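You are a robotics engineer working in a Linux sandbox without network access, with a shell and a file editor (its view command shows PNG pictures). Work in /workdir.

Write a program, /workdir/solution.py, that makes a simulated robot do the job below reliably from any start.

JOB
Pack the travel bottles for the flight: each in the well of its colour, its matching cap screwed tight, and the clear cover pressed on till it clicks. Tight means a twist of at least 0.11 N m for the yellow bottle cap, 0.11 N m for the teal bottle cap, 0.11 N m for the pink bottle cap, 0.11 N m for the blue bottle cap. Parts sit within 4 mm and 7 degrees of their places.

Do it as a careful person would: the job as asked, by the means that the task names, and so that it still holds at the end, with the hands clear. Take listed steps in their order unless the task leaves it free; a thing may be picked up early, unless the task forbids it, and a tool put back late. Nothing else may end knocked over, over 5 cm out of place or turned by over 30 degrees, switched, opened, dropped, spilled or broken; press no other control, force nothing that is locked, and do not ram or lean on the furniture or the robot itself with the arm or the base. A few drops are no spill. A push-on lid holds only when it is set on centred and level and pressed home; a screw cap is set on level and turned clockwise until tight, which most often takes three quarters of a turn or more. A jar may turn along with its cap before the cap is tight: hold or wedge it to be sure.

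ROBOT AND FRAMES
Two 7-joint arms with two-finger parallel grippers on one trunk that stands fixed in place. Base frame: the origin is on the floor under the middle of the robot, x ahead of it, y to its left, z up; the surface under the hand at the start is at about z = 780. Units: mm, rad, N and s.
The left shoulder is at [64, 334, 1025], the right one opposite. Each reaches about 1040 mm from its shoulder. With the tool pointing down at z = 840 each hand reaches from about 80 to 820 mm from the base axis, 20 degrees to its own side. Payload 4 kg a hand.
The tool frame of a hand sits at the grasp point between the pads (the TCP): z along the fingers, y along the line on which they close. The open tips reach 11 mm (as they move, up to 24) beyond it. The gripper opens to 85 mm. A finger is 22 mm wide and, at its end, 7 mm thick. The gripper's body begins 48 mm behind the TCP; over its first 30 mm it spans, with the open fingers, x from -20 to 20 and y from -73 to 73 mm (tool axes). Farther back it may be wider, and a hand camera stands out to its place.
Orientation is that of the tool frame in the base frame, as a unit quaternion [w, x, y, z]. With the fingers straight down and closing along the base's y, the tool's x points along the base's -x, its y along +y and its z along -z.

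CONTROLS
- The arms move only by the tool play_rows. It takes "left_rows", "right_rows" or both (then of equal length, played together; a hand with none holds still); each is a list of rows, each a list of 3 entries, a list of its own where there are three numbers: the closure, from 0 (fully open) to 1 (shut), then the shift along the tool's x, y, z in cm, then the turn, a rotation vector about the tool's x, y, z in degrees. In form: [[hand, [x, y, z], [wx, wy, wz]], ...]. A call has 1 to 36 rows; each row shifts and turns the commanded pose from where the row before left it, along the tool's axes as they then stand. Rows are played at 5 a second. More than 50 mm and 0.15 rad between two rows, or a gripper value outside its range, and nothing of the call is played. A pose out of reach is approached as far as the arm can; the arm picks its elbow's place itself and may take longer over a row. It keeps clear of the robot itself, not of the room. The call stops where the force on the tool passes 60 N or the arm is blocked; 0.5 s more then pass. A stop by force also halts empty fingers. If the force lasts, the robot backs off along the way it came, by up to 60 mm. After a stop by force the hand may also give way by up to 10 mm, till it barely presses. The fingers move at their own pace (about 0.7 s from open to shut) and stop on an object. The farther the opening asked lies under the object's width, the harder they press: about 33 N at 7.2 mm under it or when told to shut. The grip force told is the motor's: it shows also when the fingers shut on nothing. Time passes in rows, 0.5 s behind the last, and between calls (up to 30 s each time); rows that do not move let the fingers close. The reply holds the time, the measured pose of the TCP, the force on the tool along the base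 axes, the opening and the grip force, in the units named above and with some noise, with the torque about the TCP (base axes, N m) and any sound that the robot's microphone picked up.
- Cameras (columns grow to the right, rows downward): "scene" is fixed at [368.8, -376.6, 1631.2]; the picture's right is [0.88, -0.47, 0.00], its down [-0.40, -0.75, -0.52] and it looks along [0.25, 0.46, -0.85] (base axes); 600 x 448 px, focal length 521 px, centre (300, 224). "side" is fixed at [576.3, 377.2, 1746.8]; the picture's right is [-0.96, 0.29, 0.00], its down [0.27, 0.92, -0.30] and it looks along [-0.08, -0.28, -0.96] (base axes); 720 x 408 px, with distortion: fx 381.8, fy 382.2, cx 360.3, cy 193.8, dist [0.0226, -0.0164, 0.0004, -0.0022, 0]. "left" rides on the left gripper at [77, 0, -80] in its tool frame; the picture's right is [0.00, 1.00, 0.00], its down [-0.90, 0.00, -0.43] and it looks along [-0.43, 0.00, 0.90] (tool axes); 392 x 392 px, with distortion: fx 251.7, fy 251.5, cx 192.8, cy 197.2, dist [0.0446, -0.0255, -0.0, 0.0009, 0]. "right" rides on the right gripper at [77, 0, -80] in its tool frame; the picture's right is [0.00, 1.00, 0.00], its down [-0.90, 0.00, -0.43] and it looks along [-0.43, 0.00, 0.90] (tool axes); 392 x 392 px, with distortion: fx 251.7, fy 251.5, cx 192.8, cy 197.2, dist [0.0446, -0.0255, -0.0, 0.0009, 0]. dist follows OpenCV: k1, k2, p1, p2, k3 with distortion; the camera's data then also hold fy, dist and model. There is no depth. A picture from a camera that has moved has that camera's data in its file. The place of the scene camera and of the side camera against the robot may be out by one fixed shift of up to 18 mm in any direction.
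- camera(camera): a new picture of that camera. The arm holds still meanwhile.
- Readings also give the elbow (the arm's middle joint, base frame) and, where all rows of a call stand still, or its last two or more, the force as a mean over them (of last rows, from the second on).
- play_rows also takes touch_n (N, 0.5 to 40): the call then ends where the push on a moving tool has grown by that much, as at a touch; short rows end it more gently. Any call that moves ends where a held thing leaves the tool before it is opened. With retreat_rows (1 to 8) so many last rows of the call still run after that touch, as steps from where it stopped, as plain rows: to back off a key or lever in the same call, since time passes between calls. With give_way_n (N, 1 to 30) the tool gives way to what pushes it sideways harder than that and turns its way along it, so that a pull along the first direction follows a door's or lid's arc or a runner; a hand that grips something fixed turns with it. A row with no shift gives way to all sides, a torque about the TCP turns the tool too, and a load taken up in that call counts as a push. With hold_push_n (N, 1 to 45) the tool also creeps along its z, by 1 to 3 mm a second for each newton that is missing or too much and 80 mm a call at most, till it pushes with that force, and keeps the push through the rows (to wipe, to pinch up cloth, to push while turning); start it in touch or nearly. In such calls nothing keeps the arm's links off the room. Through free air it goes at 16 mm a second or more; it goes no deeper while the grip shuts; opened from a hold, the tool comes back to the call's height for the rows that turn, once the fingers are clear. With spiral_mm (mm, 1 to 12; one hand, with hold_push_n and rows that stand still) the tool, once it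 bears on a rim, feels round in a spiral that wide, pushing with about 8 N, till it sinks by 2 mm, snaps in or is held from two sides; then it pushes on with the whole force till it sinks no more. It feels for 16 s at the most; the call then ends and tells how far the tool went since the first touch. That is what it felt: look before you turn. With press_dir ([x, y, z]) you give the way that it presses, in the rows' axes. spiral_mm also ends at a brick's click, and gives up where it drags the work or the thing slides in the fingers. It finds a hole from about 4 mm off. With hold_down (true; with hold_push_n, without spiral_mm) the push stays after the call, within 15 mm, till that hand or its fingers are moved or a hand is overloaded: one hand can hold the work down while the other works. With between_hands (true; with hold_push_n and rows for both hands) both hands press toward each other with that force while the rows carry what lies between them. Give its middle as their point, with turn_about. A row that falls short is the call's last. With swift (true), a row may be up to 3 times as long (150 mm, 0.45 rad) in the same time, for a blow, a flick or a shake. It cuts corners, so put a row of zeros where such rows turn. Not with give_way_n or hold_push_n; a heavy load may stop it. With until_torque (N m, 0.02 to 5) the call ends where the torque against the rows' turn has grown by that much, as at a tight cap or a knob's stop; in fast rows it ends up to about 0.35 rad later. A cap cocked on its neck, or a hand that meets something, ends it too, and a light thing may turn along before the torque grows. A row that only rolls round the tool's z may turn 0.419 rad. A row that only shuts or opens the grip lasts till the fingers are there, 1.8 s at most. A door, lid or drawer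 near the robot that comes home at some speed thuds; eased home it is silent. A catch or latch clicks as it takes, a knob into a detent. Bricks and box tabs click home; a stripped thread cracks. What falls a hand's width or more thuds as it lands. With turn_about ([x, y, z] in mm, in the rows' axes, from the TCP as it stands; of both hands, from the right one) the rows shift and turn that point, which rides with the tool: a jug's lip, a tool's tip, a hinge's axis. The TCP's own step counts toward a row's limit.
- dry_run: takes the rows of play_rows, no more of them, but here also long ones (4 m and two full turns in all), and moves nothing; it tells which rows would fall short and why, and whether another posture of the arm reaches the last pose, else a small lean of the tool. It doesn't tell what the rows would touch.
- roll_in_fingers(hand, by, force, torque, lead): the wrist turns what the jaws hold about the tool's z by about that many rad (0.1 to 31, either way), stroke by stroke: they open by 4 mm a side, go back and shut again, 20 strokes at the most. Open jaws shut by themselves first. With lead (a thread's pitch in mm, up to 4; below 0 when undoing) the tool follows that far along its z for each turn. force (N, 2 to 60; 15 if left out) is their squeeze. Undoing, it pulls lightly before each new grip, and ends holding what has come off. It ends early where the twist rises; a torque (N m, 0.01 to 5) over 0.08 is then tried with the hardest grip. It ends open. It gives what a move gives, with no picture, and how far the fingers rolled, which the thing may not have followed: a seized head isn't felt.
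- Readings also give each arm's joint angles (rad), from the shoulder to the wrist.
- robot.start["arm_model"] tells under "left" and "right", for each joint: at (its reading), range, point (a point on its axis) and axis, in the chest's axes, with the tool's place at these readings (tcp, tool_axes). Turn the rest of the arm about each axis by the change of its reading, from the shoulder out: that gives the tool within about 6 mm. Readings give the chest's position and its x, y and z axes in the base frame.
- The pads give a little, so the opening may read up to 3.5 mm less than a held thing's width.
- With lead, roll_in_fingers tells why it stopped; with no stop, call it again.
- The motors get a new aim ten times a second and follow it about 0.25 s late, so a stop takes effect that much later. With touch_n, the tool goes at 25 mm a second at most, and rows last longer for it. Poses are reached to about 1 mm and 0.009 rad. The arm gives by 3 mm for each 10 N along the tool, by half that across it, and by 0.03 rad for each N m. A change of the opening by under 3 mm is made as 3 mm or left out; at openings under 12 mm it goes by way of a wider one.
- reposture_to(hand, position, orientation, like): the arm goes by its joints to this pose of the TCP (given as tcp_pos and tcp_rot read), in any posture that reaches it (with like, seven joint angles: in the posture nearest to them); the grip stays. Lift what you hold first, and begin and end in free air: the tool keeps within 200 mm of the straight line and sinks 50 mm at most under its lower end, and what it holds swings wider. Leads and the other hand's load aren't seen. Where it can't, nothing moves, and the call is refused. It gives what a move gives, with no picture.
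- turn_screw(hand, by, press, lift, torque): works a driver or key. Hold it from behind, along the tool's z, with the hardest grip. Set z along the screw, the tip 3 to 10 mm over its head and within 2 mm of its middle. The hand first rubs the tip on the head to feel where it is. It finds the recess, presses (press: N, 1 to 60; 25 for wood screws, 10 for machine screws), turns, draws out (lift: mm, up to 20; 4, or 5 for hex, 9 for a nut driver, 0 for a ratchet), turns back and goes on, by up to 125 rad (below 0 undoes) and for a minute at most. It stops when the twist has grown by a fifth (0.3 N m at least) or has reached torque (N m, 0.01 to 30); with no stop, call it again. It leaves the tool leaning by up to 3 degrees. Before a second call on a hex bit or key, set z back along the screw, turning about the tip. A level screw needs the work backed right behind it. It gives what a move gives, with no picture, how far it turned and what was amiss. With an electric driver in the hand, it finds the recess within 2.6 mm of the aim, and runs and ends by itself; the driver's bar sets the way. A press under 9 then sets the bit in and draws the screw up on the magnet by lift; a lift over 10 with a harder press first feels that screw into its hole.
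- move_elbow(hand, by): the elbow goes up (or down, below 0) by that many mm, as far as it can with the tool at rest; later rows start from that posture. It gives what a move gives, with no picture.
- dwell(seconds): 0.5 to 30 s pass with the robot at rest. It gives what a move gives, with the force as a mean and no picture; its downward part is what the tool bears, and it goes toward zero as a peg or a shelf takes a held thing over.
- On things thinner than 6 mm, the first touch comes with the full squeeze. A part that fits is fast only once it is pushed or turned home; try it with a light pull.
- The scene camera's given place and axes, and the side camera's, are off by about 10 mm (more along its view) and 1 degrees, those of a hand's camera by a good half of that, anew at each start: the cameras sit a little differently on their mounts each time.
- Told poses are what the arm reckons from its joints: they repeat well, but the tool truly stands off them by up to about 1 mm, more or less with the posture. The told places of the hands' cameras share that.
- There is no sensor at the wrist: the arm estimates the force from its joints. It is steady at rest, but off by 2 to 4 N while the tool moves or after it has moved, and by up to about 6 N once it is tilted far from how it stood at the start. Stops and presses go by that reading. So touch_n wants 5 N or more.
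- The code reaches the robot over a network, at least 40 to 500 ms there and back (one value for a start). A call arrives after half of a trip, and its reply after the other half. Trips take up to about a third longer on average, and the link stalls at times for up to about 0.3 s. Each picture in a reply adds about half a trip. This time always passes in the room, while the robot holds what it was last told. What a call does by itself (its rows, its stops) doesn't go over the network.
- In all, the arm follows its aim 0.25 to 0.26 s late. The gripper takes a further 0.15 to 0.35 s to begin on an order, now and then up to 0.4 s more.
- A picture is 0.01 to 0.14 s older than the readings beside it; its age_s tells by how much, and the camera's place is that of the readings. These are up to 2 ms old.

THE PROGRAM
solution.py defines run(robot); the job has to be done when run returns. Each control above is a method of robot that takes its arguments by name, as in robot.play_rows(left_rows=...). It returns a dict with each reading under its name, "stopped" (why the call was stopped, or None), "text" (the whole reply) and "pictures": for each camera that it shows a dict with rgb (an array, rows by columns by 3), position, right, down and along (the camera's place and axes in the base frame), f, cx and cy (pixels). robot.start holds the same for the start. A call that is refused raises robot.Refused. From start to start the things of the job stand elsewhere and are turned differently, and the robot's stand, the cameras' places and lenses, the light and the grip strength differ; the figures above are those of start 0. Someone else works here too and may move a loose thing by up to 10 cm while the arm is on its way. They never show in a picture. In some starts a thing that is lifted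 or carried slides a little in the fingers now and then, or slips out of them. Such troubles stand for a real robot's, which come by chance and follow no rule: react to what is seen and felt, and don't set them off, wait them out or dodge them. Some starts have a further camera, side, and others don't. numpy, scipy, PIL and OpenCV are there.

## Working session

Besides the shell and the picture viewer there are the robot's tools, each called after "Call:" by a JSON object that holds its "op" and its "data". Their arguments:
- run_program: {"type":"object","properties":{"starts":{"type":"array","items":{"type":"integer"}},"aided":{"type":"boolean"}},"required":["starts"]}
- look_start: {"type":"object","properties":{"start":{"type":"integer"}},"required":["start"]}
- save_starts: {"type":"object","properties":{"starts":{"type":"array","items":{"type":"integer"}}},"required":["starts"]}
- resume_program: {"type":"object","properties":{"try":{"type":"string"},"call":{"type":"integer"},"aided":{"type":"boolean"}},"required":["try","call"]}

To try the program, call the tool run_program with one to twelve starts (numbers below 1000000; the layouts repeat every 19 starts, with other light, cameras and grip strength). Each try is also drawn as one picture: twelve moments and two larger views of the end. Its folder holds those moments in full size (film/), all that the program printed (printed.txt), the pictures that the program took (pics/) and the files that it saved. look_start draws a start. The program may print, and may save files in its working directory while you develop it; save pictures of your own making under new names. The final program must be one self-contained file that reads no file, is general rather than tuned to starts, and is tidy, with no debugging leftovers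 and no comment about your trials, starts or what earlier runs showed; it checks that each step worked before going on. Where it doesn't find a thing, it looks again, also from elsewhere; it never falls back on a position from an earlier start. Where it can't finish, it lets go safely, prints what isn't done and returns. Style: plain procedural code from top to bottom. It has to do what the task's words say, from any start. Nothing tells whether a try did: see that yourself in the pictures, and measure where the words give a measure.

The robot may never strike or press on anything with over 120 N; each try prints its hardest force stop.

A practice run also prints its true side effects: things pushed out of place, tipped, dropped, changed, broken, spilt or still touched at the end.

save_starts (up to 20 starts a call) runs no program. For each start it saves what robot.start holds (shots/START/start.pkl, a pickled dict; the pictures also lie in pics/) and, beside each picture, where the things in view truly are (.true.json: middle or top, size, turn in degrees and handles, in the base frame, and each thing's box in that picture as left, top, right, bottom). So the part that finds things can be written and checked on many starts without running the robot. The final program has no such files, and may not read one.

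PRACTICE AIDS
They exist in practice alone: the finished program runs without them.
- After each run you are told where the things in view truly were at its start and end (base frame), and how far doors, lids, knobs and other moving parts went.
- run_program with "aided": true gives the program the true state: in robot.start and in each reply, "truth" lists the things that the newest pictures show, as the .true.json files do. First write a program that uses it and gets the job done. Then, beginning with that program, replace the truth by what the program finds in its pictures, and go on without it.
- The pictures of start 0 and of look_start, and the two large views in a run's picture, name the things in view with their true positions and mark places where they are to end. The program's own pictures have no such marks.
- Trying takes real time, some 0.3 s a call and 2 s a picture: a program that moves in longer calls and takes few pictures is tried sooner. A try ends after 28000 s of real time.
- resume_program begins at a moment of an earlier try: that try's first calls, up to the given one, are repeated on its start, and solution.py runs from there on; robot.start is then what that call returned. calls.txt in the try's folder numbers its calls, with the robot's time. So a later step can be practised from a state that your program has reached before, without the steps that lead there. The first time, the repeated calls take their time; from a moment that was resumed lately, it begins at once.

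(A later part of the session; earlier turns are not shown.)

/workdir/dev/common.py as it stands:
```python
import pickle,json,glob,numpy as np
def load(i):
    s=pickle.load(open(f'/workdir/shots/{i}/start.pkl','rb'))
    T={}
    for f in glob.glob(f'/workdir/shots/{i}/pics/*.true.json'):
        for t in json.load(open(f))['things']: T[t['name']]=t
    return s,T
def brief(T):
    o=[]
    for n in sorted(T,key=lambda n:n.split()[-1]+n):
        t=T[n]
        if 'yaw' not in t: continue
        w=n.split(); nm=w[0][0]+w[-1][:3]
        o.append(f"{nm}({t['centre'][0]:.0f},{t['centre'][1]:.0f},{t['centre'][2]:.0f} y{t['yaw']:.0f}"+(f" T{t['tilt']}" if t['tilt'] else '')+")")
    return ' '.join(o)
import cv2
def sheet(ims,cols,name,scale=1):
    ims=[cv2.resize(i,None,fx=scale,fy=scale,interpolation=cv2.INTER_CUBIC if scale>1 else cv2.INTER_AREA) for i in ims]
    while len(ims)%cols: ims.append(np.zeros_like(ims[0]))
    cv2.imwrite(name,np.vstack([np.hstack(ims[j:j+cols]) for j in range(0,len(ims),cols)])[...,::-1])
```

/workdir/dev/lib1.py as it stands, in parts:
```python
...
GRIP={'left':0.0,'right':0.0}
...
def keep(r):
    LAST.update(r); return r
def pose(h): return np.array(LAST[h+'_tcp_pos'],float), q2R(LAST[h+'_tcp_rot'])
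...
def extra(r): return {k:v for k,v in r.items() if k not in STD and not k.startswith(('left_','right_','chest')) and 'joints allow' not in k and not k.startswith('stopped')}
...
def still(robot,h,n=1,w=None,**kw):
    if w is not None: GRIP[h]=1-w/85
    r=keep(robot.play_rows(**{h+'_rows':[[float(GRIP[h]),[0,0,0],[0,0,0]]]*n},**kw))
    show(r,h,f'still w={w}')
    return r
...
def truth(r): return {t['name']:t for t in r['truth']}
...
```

View /workdir/dev/a.png

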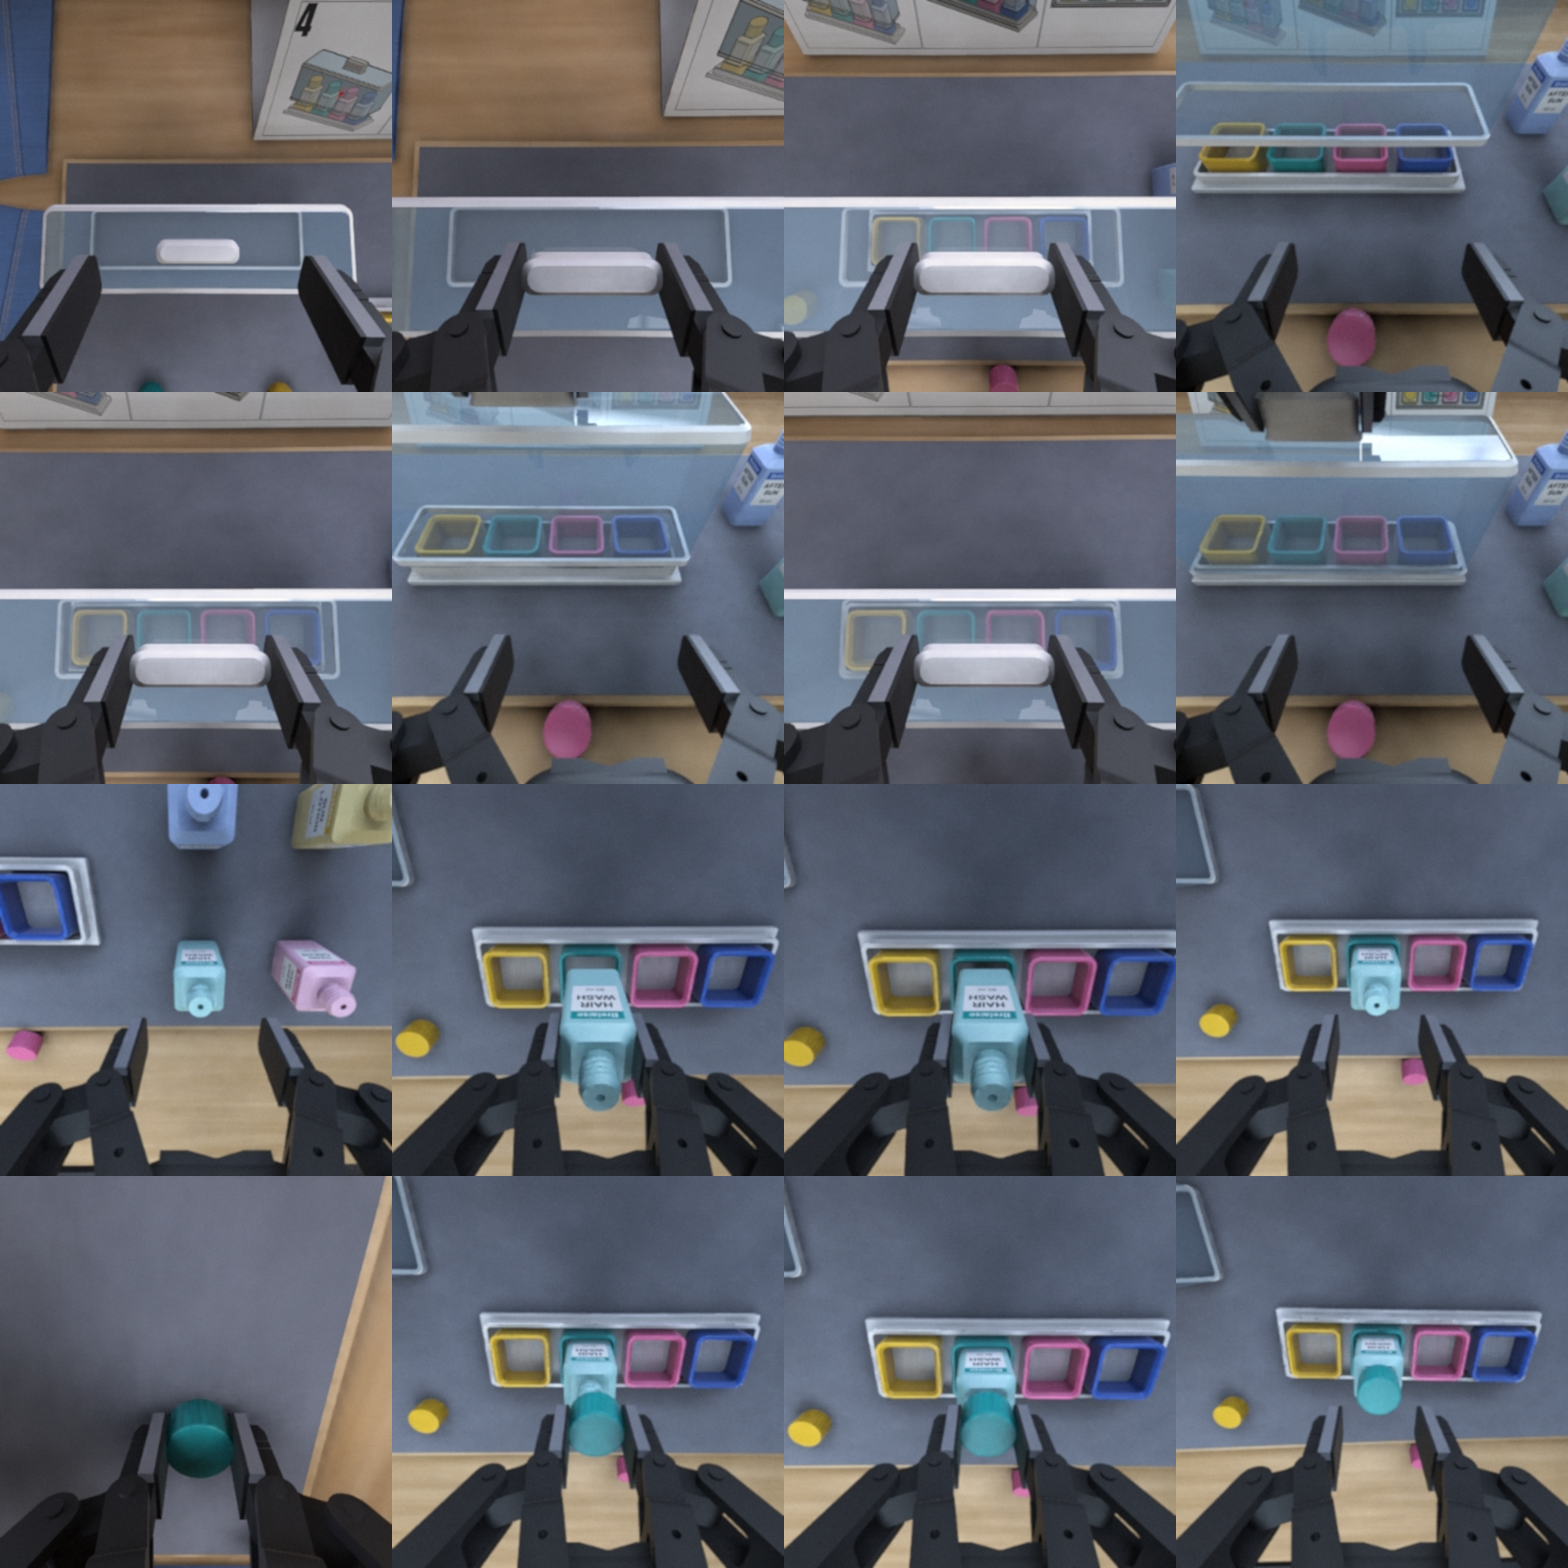

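```bash
cd /workdir; head -3 runs/005_start8/calls.txt; tail -32 runs/005_start8/calls.txt | head -6; cat > dev/t3.py <<'E'
def run(robot):
    keep(robot.start); h='right'; GRIP[h]=1-15/85
    def tr(r):
        T=truth(r); return [T['teal bottle cap']['centre']]+[T[n]['yaw'] for n in ('teal bottle cap','teal travel bottle','bottle caddy')]
    def play(tag,n,dz,deg,**kw):
        r=keep(robot.play_rows(right_rows=[[GRIP[h],[0,0,dz/n/10],[0,0,deg/n]]]*n,**kw))
        R=pose(h)[1]
        print(tag,r['t'],r['right_tcp_pos'][2],round(np.degrees(np.arctan2(R[1,0],R[0,0])),1),r['right_ft_force'][2],r['right_wrist_torque'][2],r['right_grasp_force'],tr(r),(r['stopped'] or '')[:170],extra(r) or '')
        return r
    play('turn',8,1.0,120,until_torque=0.25)
    for s in range(2):
        still(robot,h,1,w=38)
        play('back',12,0,-240)
        still(robot,h,1,w=15)
        play('turn',12,2.0,240,until_torque=0.25)
    still(robot,h,1,w=38)
    play('back',12,0,-240)
    still(robot,h,1,w=15)
    play('push',2,9,0)
    play('turn',4,0.7,80)
    play('slow',20,0,60,until_torque=0.25)
    play('rest',2,0,0)
    play('slow',10,0,20,until_torque=0.25)
    play('push',2,12,0)
    for i in range(10): play('more',1,0,3)
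    play('undo',1,0,-4)
    for i in range(6): play('undo',1,0,-3)
E
cat dev/lib1.py dev/t3.py > solution.py
```

```text
1 7.7 s reposture_to
2 16.0 s reposture_to
3 17.9 s play_rows
65 138.5 s play_rows
66 139.7 s play_rows
67 141.2 s play_rows
68 142.6 s play_rows
69 144.0 s play_rows
70 145.4 s play_rows
```

Call:
{"op": "resume_program", "data": {"try": "003_start8", "call": 53, "aided": true}}

```text
start 8: the program ran to its end; ended at 174 s after 35 calls; force stops 0; side effects: tb teal cap is still touched; picture: runs/008_start8/film.png
truly, at the start (base frame, mm): bottle caddy middle [645.0, -110.0, 805.0], turned -90.0 degrees; yellow travel bottle middle [705.0, -410.0, 834.0], turned -90.0 degrees; teal travel bottle middle [595.0, -320.0, 834.0], turned -90.0 degrees; pink travel bottle middle [595.0, -410.0, 834.0], turned -90.0 degrees; blue travel bottle middle [705.0, -320.0, 834.0], turned -90.0 degrees; yellow bottle cap middle [575.0, 80.0, 799.0], turned -90.0 degrees; teal bottle cap middle [575.0, 220.0, 799.0], turned -90.0 degrees; pink bottle cap middle [495.0, -134.0, 794.0], turned 8.0 degrees; blue bottle cap middle [525.0, 304.0, 799.0], turned 22.0 degrees; clear caddy cover middle [745.0, 170.0, 852.0], turned -90.0 degrees; grey felt board middle [675.0, -110.0, 784.0], turned -90.0 degrees
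truly, at the end (base frame, mm): bottle caddy middle [648.0, -112.0, 805.0], turned -90.0 degrees; yellow travel bottle middle [705.0, -410.0, 834.0], turned -90.0 degrees; teal travel bottle middle [649.0, -83.0, 842.0], turned -90.0 degrees; pink travel bottle middle [595.0, -410.0, 834.0], turned -90.0 degrees; blue travel bottle middle [705.0, -320.0, 834.0], turned -90.0 degrees; yellow bottle cap middle [575.0, 80.0, 799.0], turned -90.0 degrees; teal bottle cap middle [649.0, -83.0, 881.0], turned 61.0 degrees; pink bottle cap middle [495.0, -134.0, 794.0], turned 8.0 degrees; blue bottle cap middle [525.0, 304.0, 799.0], turned 22.0 degrees; clear caddy cover middle [745.0, 170.0, 852.0], turned -90.0 degrees; grey felt board middle [675.0, -110.0, 784.0], turned -90.0 degrees; leaflet middle [960.0, -110.0, 913.0], turned -90.0 degrees
 is at the shoulder); short by 0.0 mm and 0.175 rad)'}
t123.3 r still w=15 [645.7 -85.1 904.5] e[0. 0. 0.] r[0. 0. 0.] F[-1.1, 2.1, 1.0] T[-0.23, -0.17, 0.08] o28.8 g35.8  
turn 128.3 902.5 -11.5 1.7 0.01 35.9 [[646.0, -85.0, 883.0], -131.0, -94.0, -90.0]  
t130.0 r still w=38 [645.5 -85.  902. ] e[0. 0. 0.] r[0. 0. 0.] F[1.0, 1.0, -0.1] T[-0.01, 0.16, 0.03] o38.0 g0.1  
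back 134.3 902.3 -131.3 0.0 -0.02 0.0 [[645.0, -84.0, 883.0], -131.0, -94.0, -90.0]  
t136.2 r still w=15 [646.1 -85.2 901.7] e[0. 0. 0.] r[0. 0. 0.] F[-0.1, 0.8, -0.2] T[-0.08, -0.05, 0.02] o28.8 g35.3  
push 137.6 901.3 -131.3 10.8 0.02 35.5 [[647.0, -85.0, 883.0], -131.0, -94.0, -90.0]  
turn 139.9 900.6 148.9 10.0 -0.01 35.9 [[646.0, -85.0, 882.0], 149.0, -94.0, -90.0]  
slow 145.3 900.0 88.9 9.7 0.0 36.0 [[647.0, -84.0, 882.0], 89.0, -94.0, -90.0]  
rest 146.8 900.0 88.9 9.6 0.01 35.7 [[647.0, -84.0, 882.0], 89.0, -94.0, -90.0]  
slow 151.0 899.8 68.5 9.1 -0.06 35.8 [[647.0, -84.0, 882.0], 69.0, -94.0, -90.0]  
push 152.4 899.5 68.5 23.9 -0.04 35.7 [[647.0, -84.0, 882.0], 69.0, -93.0, -90.0]  
more 153.6 899.3 65.8 20.8 -0.05 35.6 [[647.0, -84.0, 882.0], 66.0, -93.0, -90.0]  
more 154.8 899.3 62.8 23.0 0.08 36.0 [[648.0, -84.0, 882.0], 63.0, -93.0, -90.0]  
more 156.0 899.3 59.8 24.2 -0.03 36.1 [[648.0, -84.0, 882.0], 60.0, -93.0, -90.0]  
more 157.3 899.3 56.6 23.1 -0.1 36.2 [[648.0, -83.0, 882.0], 57.0, -93.0, -90.0]  
more 158.5 899.2 54.0 24.2 -0.15 35.6 [[648.0, -83.0, 881.0], 54.0, -92.0, -90.0]  
more 159.7 899.1 50.9 24.3 -0.02 35.8 [[648.0, -83.0, 881.0], 51.0, -92.0, -90.0]  
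more 161.0 899.1 47.6 25.1 0.06 35.8 [[648.0, -83.0, 881.0], 48.0, -92.0, -90.0]  
more 162.3 899.1 44.9 24.6 0.01 35.3 [[648.0, -83.0, 881.0], 45.0, -92.0, -90.0]  
more 163.6 899.0 41.7 25.5 -0.08 35.4 [[648.0, -83.0, 881.0], 42.0, -92.0, -90.0]  
more 164.9 899.0 38.9 24.6 -0.08 35.1 [[648.0, -83.0, 881.0], 39.0, -92.0, -90.0]  
undo 166.2 899.0 42.3 23.4 0.0 36.0 [[649.0, -83.0, 881.0], 43.0, -92.0, -90.0]  
undo 167.4 899.0 45.4 25.1 0.02 36.3 [[649.0, -83.0, 881.0], 46.0, -91.0, -90.0]  
undo 168.6 899.0 48.8 23.6 0.05 35.9 [[649.0, -83.0, 881.0], 49.0, -91.0, -90.0]  
undo 169.9 899.1 51.6 23.4 -0.01 36.2 [[649.0, -83.0, 881.0], 52.0, -91.0, -90.0]  
undo 171.1 899.1 54.4 21.5 0.02 35.5 [[649.0, -83.0, 881.0], 55.0, -90.0, -90.0]  
undo 172.3 899.1 57.4 23.4 0.02 35.8 [[649.0, -83.0, 881.0], 58.0, -90.0, -90.0]  
undo 173.5 899.1 60.7 23.7 -0.03 35.4 [[649.0, -83.0, 882.0], 61.0, -90.0, -90.0]
```

```bash
cd /workdir; d=$(ls -d runs/* | tail -1); grep -v still $d/printed.txt | head -10 | sed 's/\.0\b//g; s/, / /g' | cut -c1-260
```

```text
turn 105.3 904.2 -119.8 0.2 -0.2 35.7 [[646 -84 886] 150 -94 -90]  
back 111.5 904 120.1 0.2 -0.12 0 [[646 -85 886] 150 -94 -90]  
turn 115.2 904.5 78.7 2 -0.17 35.7 [[646 -85 885] 109 -91 -90] stopped in row 3 (right hand): the torque grew by the amount asked; the commanded pose is now the measured one 
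back 121.5 904.2 -131.5 0.7 0.06 0.1 [[646 -85 885] 109 -91 -90]  {'right hand out of reach approached as far as the arm can': 'row 8 (row 8: joint 7 at its end (1 is at the shoulder); short by 0 mm and 0.175 rad)'}
turn 128.3 902.5 -11.5 1.7 0.01 35.9 [[646 -85 883] -131 -94 -90]  
back 134.3 902.3 -131.3 0 -0.02 0 [[645 -84 883] -131 -94 -90]  
push 137.6 901.3 -131.3 10.8 0.02 35.5 [[647 -85 883] -131 -94 -90]  
turn 139.9 900.6 148.9 10 -0.01 35.9 [[646 -85 882] 149 -94 -90]  
slow 145.3 900 88.9 9.7 0 36 [[647 -84 882] 89 -94 -90]  
rest 146.8 900 88.9 9.6 0.01 35.7 [[647 -84 882] 89 -94 -90]  
```

```bash
cd /workdir; tail -1 runs/008_start8/calls.txt; cat > dev/t3.py <<'E'
def run(robot):
    keep(robot.start); h='right'; GRIP[h]=1-15/85
    def tr(r):
        T=truth(r); return [T['teal bottle cap']['centre'][2]]+[T[n]['yaw'] for n in ('teal bottle cap','teal travel bottle','bottle caddy')]
    def play(tag,n,dz,deg,**kw):
        r=keep(robot.play_rows(right_rows=[[GRIP[h],[0,0,dz/n/10],[0,0,deg/n]]]*n,**kw))
        R=pose(h)[1]
        print(tag,r['right_tcp_pos'][2],round(np.degrees(np.arctan2(R[1,0],R[0,0])),1),r['right_ft_force'][2],r['right_wrist_torque'][2],*tr(r),(r['stopped'] or '')[:40],extra(r) or '')
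        return r
    play('turn',8,1.0,120)
    play('slow',20,0,60,until_torque=0.3)
    play('rest',2,0,0)
    play('push',3,20,0)
    for i in range(9): play('more',1,0,2)
    for i in range(10): play('undo',1,0,-2)
E
cat dev/lib1.py dev/t3.py > solution.py
```

```text
88 173.5 s play_rows
```

Call:
{"op": "resume_program", "data": {"try": "008_start8", "call": 88, "aided": true}}

```text
start 8: the program ran to its end; ended at 207 s after 23 calls; force stops 0; side effects: tb teal cap is still touched; picture: runs/009_start8/film.png
truly, at the start (base frame, mm): bottle caddy middle [645.0, -110.0, 805.0], turned -90.0 degrees; yellow travel bottle middle [705.0, -410.0, 834.0], turned -90.0 degrees; teal travel bottle middle [595.0, -320.0, 834.0], turned -90.0 degrees; pink travel bottle middle [595.0, -410.0, 834.0], turned -90.0 degrees; blue travel bottle middle [705.0, -320.0, 834.0], turned -90.0 degrees; yellow bottle cap middle [575.0, 80.0, 799.0], turned -90.0 degrees; teal bottle cap middle [575.0, 220.0, 799.0], turned -90.0 degrees; pink bottle cap middle [495.0, -134.0, 794.0], turned 8.0 degrees; blue bottle cap middle [525.0, 304.0, 799.0], turned 22.0 degrees; clear caddy cover middle [745.0, 170.0, 852.0], turned -90.0 degrees; grey felt board middle [675.0, -110.0, 784.0], turned -90.0 degrees
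truly, at the end (base frame, mm): bottle caddy middle [650.0, -111.0, 805.0], turned -91.0 degrees; yellow travel bottle middle [705.0, -410.0, 834.0], turned -90.0 degrees; teal travel bottle middle [651.0, -83.0, 842.0], turned -87.0 degrees; pink travel bottle middle [595.0, -410.0, 834.0], turned -90.0 degrees; blue travel bottle middle [705.0, -320.0, 834.0], turned -90.0 degrees; yellow bottle cap middle [575.0, 80.0, 799.0], turned -90.0 degrees; teal bottle cap middle [650.0, -83.0, 880.0], turned -76.0 degrees; pink bottle cap middle [495.0, -134.0, 794.0], turned 8.0 degrees; blue bottle cap middle [525.0, 304.0, 799.0], turned 22.0 degrees; clear caddy cover middle [745.0, 170.0, 852.0], turned -90.0 degrees; grey felt board middle [675.0, -110.0, 784.0], turned -90.0 degrees; leaflet middle [960.0, -110.0, 913.0], turned -90.0 degrees
turn 897.8 -59.3 24.3 0.08 881.0 -59.0 -91.0 -91.0  
slow 897.4 -92.4 -1.4 0.09 880.0 -91.0 -91.0 -91.0 stopped in row 12 (right hand): the torq 
rest 897.3 -92.3 -1.2 0.09 880.0 -91.0 -91.0 -91.0  
push 897.0 -92.1 26.5 0.14 880.0 -91.0 -91.0 -91.0  
more 896.5 -93.6 26.1 0.31 880.0 -91.0 -91.0 -91.0  
more 895.6 -95.5 26.5 0.42 880.0 -92.0 -92.0 -91.0  
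more 895.2 -97.4 26.2 0.45 880.0 -92.0 -92.0 -91.0  
more 894.8 -99.7 23.7 0.56 880.0 -93.0 -93.0 -91.0  
more 894.4 -101.4 24.6 0.54 880.0 -93.0 -93.0 -91.0  
more 893.9 -103.6 23.3 0.47 880.0 -93.0 -94.0 -91.0  
more 893.5 -105.7 23.7 0.47 880.0 -94.0 -94.0 -91.0  
more 893.0 -107.6 22.6 0.47 880.0 -94.0 -95.0 -91.0  
more 892.7 -109.6 21.7 0.41 880.0 -95.0 -95.0 -91.0  
undo 892.7 -108.3 22.4 -0.02 880.0 -94.0 -94.0 -91.0  
undo 892.7 -106.6 22.1 -0.03 880.0 -92.0 -93.0 -91.0  
undo 892.6 -104.5 21.5 0.0 880.0 -90.0 -92.0 -91.0  
undo 892.6 -102.6 22.2 -0.05 880.0 -88.0 -90.0 -91.0  
undo 892.6 -100.4 22.1 -0.09 880.0 -86.0 -90.0 -91.0  
undo 892.6 -98.8 21.7 -0.05 880.0 -84.0 -89.0 -91.0  
undo 892.6 -96.6 21.3 -0.04 880.0 -82.0 -88.0 -91.0  
undo 892.6 -94.6 20.7 -0.11 880.0 -80.0 -88.0 -91.0  
undo 892.6 -92.5 20.9 -0.1 880.0 -78.0 -88.0 -91.0  
undo 892.6 -90.5 20.0 -0.1 880.0 -76.0 -87.0 -91.0
```

Call:
{"op": "save_starts", "data": {"starts": [20,22,24,26,31,32,37,39,41,43,45,50,51,56,62,81,100,119,138,157]}}

```text
shots/20: start.pkl, pics/000_scene.true.json, pics/000_right.true.json, pics/000_left.true.json, pics/000_side.true.json
shots/22: start.pkl, pics/000_scene.true.json, pics/000_right.true.json, pics/000_left.true.json, pics/000_side.true.json
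shots/24: start.pkl, pics/000_scene.true.json, pics/000_right.true.json, pics/000_left.true.json, pics/000_side.true.json
shots/26: start.pkl, pics/000_scene.true.json, pics/000_right.true.json, pics/000_left.true.json, pics/000_side.true.json
shots/31: start.pkl, pics/000_scene.true.json, pics/000_right.true.json, pics/000_left.true.json, pics/000_side.true.json
shots/32: start.pkl, pics/000_scene.true.json, pics/000_right.true.json, pics/000_left.true.json, pics/000_side.true.json
shots/37: start.pkl, pics/000_scene.true.json, pics/000_right.true.json, pics/000_left.true.json, pics/000_side.true.json
shots/39: start.pkl, pics/000_scene.true.json, pics/000_right.true.json, pics/000_left.true.json, pics/000_side.true.json
shots/41: start.pkl, pics/000_scene.true.json, pics/000_right.true.json, pics/000_left.true.json, pics/000_side.true.json
shots/43: start.pkl, pics/000_scene.true.json, pics/000_right.true.json, pics/000_left.true.json, pics/000_side.true.json
shots/45: start.pkl, pics/000_scene.true.json, pics/000_right.true.json, pics/000_left.true.json, pics/000_side.true.json
shots/50: start.pkl, pics/000_scene.true.json, pics/000_right.true.json, pics/000_left.true.json, pics/000_side.true.json
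shots/51: start.pkl, pics/000_scene.true.json, pics/000_right.true.json, pics/000_left.true.json, pics/000_side.true.json
shots/56: start.pkl, pics/000_scene.true.json, pics/000_right.true.json, pics/000_left.true.json, pics/000_side.true.json
shots/62: start.pkl, pics/000_scene.true.json, pics/000_right.true.json, pics/000_left.true.json, pics/000_side.true.json
shots/81: start.pkl, pics/000_scene.true.json, pics/000_right.true.json, pics/000_left.true.json, pics/000_side.true.json
shots/100: start.pkl, pics/000_scene.true.json, pics/000_right.true.json, pics/000_left.true.json, pics/000_side.true.json
shots/119: start.pkl, pics/000_scene.true.json, pics/000_right.true.json, pics/000_left.true.json, pics/000_side.true.json
shots/138: start.pkl, pics/000_scene.true.json, pics/000_right.true.json, pics/000_left.true.json, pics/000_side.true.json
shots/157: start.pkl, pics/000_scene.true.json, pics/000_right.true.json, pics/000_left.true.json, pics/000_side.true.json
```

```bash
cd /workdir; cat >> dev/common.py <<'E'
import os
def allstarts(): return sorted(int(d) for d in os.listdir('/workdir/shots'))
def proj0(p,P):
    R=np.array([p['right'],p['down'],p['along']]); q=(np.atleast_2d(P)-p['position'])@R.T
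    x=q[:,:2]/q[:,2:]; r2=(x**2).sum(1,keepdims=True); k=p.get('dist',[0]*5)
    x=x*(1+k[0]*r2+k[1]*r2*r2)
    return x*[p['f'],p.get('fy',p['f'])]+[p['cx'],p['cy']]
E
python3 -c "
import sys; sys.path.insert(0,'dev')
from common import *
for i in (5,24,43,62,13,32): print(i,list(load(i)[0]['pictures']),brief(load(i)[1]))
tiles={}
for i in allstarts():
    s,T=load(i)
    for c in ('left','right'):
        p=s['pictures'][c]
        for n,t in T.items():
            if n.endswith(('bottle','cap')):
                u,v=proj0(p,t['centre'])[0].round().astype(int)
                if 32<u<360 and 32<v<360 and (v<225 or 115<u<270):
                    tiles.setdefault(n+('T' if t['tilt']>60 else ''),[]).append(p['rgb'][v-32:v+32,u-24:u+24])
rows=[]
for n in sorted(tiles,key=lambda n:n[::-1]):
    t=tiles[n][:32]; t+= [np.zeros_like(t[0])]*(32-len(t)); rows+=t
sheet(rows,32,'dev/a.png')
"
```

```text
5 ['scene', 'right', 'left', 'side'] gboa(675,-160,784 y-90) bbot(705,-370,834 y-90) pbot(595,-460,834 y-90) tbot(439,-385,798 y-161 T90) ybot(436,-454,798 y9 T90) bcad(645,-160,805 y-90) bcap(565,100,799 y-90) pcap(498,97,795 y62 T23) tcap(501,211,796 y-90 T29) ycap(498,-112,795 y-169 T24) ccov(745,120,852 y-90)
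24 ['scene', 'right', 'left', 'side'] gboa(675,-160,784 y-90) bbot(705,-370,834 y-90) pbot(595,-460,834 y-90) tbot(439,-385,798 y-161 T90) ybot(436,-454,798 y9 T90) bcad(645,-160,805 y-90) bcap(565,100,799 y-90) pcap(498,97,795 y62 T23) tcap(501,211,796 y-90 T29) ycap(498,-112,795 y-169 T24) ccov(745,120,852 y-90)
43 ['scene', 'right', 'left', 'side'] gboa(675,-160,784 y-90) bbot(705,-370,834 y-90) pbot(595,-460,834 y-90) tbot(439,-385,798 y-161 T90) ybot(436,-454,798 y9 T90) bcad(645,-160,805 y-90) bcap(565,100,799 y-90) pcap(498,97,795 y62 T23) tcap(501,211,796 y-90 T29) ycap(498,-112,795 y-169 T24) ccov(745,120,852 y-90)
62 ['scene', 'right', 'left', 'side'] gboa(675,-160,784 y-90) bbot(705,-370,834 y-90) pbot(595,-460,834 y-90) tbot(439,-385,798 y-161 T90) ybot(436,-454,798 y9 T90) bcad(645,-160,805 y-90) bcap(565,100,799 y-90) pcap(498,97,795 y62 T23) tcap(501,211,796 y-90 T29) ycap(498,-112,795 y-169 T24) ccov(745,120,852 y-90)
13 ['scene', 'right', 'left', 'side'] gboa(629,-53,784 y-90) bbot(659,-263,834 y-90) pbot(391,-325,798 y3 T90) tbot(393,-37,798 y4 T90) ybot(659,-353,834 y-90) bcad(599,-53,805 y-90) bcap(519,207,799 y-90) pcap(589,207,799 y-90) tcap(529,277,799 y-90) ycap(481,356,799 y-162) ccov(699,227,852 y-90)
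32 ['scene', 'right', 'left', 'side'] gboa(629,-53,784 y-90) bbot(659,-263,834 y-90) pbot(391,-325,798 y3 T90) tbot(393,-37,798 y4 T90) ybot(659,-353,834 y-90) bcad(599,-53,805 y-90) bcap(519,207,799 y-90) pcap(589,207,799 y-90) tcap(529,277,799 y-90) ycap(481,356,799 y-162) ccov(699,227,852 y-90)
```

View /workdir/dev/a.png

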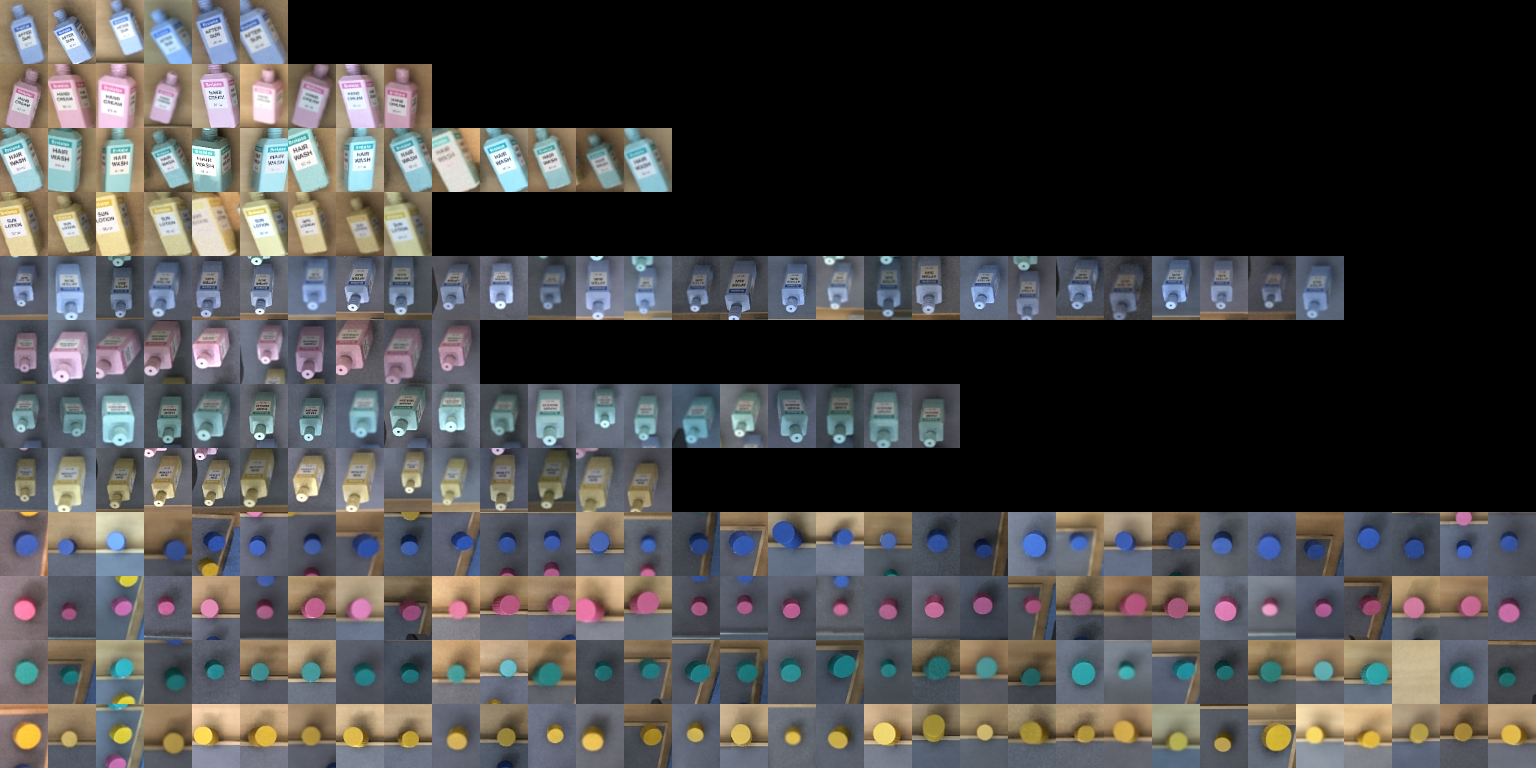

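```bash
cd /workdir; cat > dev/lib2.py <<'E'
import numpy as np, cv2, pickle, time
from scipy.spatial.transform import Rotation as Rot
LAST={}; WIDTH={'left':85,'right':85}
SH={'left':np.array([60,330,1025.]),'right':np.array([60,-330,1025.])}
def axes(yaw,lean): return Rot.from_euler('ZYX',[yaw,-lean,180],degrees=True).as_matrix()
def keep(r): LAST.update(r); return r
def frame(h): return np.array(LAST[h+'_tcp_pos'],float),Rot.from_quat(np.roll(LAST[h+'_tcp_rot'],-1)).as_matrix()
def pose(h):
    p,R=frame(h); return np.r_[p,np.degrees([np.arctan2(R[0,1],-R[1,1]),np.arctan2(R[2,0],-R[2,2])])]
def clamp(h,s,lim=722):
    w=s[:3]-309.5*axes(*s[3:])[:,2]-SH[h]; r=np.hypot(*w[:2]); m=np.sqrt(lim**2-w[2]**2)
    s=s.copy()
    if r>m: s[:2]-=w[:2]*(1-m/r)
    return s
def go(robot,h,*stops,width=None,step=42,turn=7.5,**kw):
    if width is not None: WIDTH[h]=width
    p,R=frame(h); a=pose(h); rows=[]
    for b in stops:
        b=np.array(b,float)
        n=int(np.ceil(max(np.linalg.norm(b[:3]-a[:3])/step,np.hypot(*(b-a)[3:])/turn,1e-3)))
        for s in np.linspace(a,b,n+1)[1:]:
            s=clamp(h,s); R1=axes(*s[3:])
            rows.append([1-WIDTH[h]/85,(R.T@(s[:3]-p)/10).tolist(),Rot.from_matrix(R.T@R1).as_rotvec(degrees=True).tolist()]); p,R=s[:3],R1
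        a=b
    for i in range(0,len(rows),36):
        r=keep(robot.play_rows(**{h+'_rows':rows[i:i+36]},**kw))
        if r['stopped']: break
    print(r['t'],h[0],len(rows),a.round(),(pose(h)-a).round(1),np.round(r[h+'_joint angles'],1),r['stopped'] or '')
SHOTS=[]
def snap(robot,h,tag):
    r=keep(robot.camera(camera=h)); SHOTS.append(dict(tag=tag,hand=h,r=r))
def travel(robot,h,b,z=960,**kw):
    a=pose(h); b=np.array(b,float)
    go(robot,h,np.r_[a[:2],max(z,a[2]),a[3:]],np.r_[b[:2],max(z,b[2]),b[3:]],b,**kw)
def run(robot):
    keep(robot.start); T={t['name']:t for t in robot.start['truth']}
    c=np.array(T['bottle caddy']['centre'])
    for h,s in (('left',1),('right',-1)):
        keep(robot.reposture_to(hand=h,position=[430,330*s,1100],orientation=np.roll(Rot.from_matrix(axes(0,25)).as_quat(),1).tolist(),like=[0,0,0,1.7,0,1,0]))
    for h,s in (('left',1),('right',-1)):
        snap(robot,h,'survey')
    for h,s in (('right',-1),('left',1)):
        go(robot,h,[450,250*s,900,0,20]); snap(robot,h,'fingers')
        go(robot,h,[450,250*s,900,0,20],width=45); snap(robot,h,'fingers45')
        go(robot,h,[430,80*s,1100,0,25],width=85); snap(robot,h,'survey')
        go(robot,h,[c[0]-20,c[1]+260*s,1030,0,15]); snap(robot,h,'survey')
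        for p in ([-20,30*s,130,0,22],[-60,30*s,260,0,25],[-10,40*s,130,-80*s,20],[-40,-30*s,140,55*s,12],[-100,40*s,100,0,50]):
            go(robot,h,np.r_[c,0,0]+p); snap(robot,h,'caddy')
        for n,t in T.items():
            p=np.array(t['centre'])
            if h=='right' and n.endswith('bottle'):
                travel(robot,h,np.r_[p[:2],925 if t['tilt']<45 else 880,0,15],width=65); snap(robot,h,n)
            if h=='left' and n.endswith('cap'):
                travel(robot,h,np.r_[p[:2],860,0 if t['tilt'] else -90,20 if t['tilt'] else 5],width=50); snap(robot,h,n)
            if h=='left' and n.endswith('cover'):
                travel(robot,h,np.r_[p[:2],1010,0,25],width=85); snap(robot,h,n)
                travel(robot,h,np.r_[p[:2]-[10,0],975,0,40],width=85); snap(robot,h,n)
        travel(robot,h,[400,430*s,1100,0,25])
    pickle.dump(dict(shots=SHOTS,truth=T),open('shots.pkl','wb'))
E
cp dev/lib2.py solution.py
```

```text
(no output)
```

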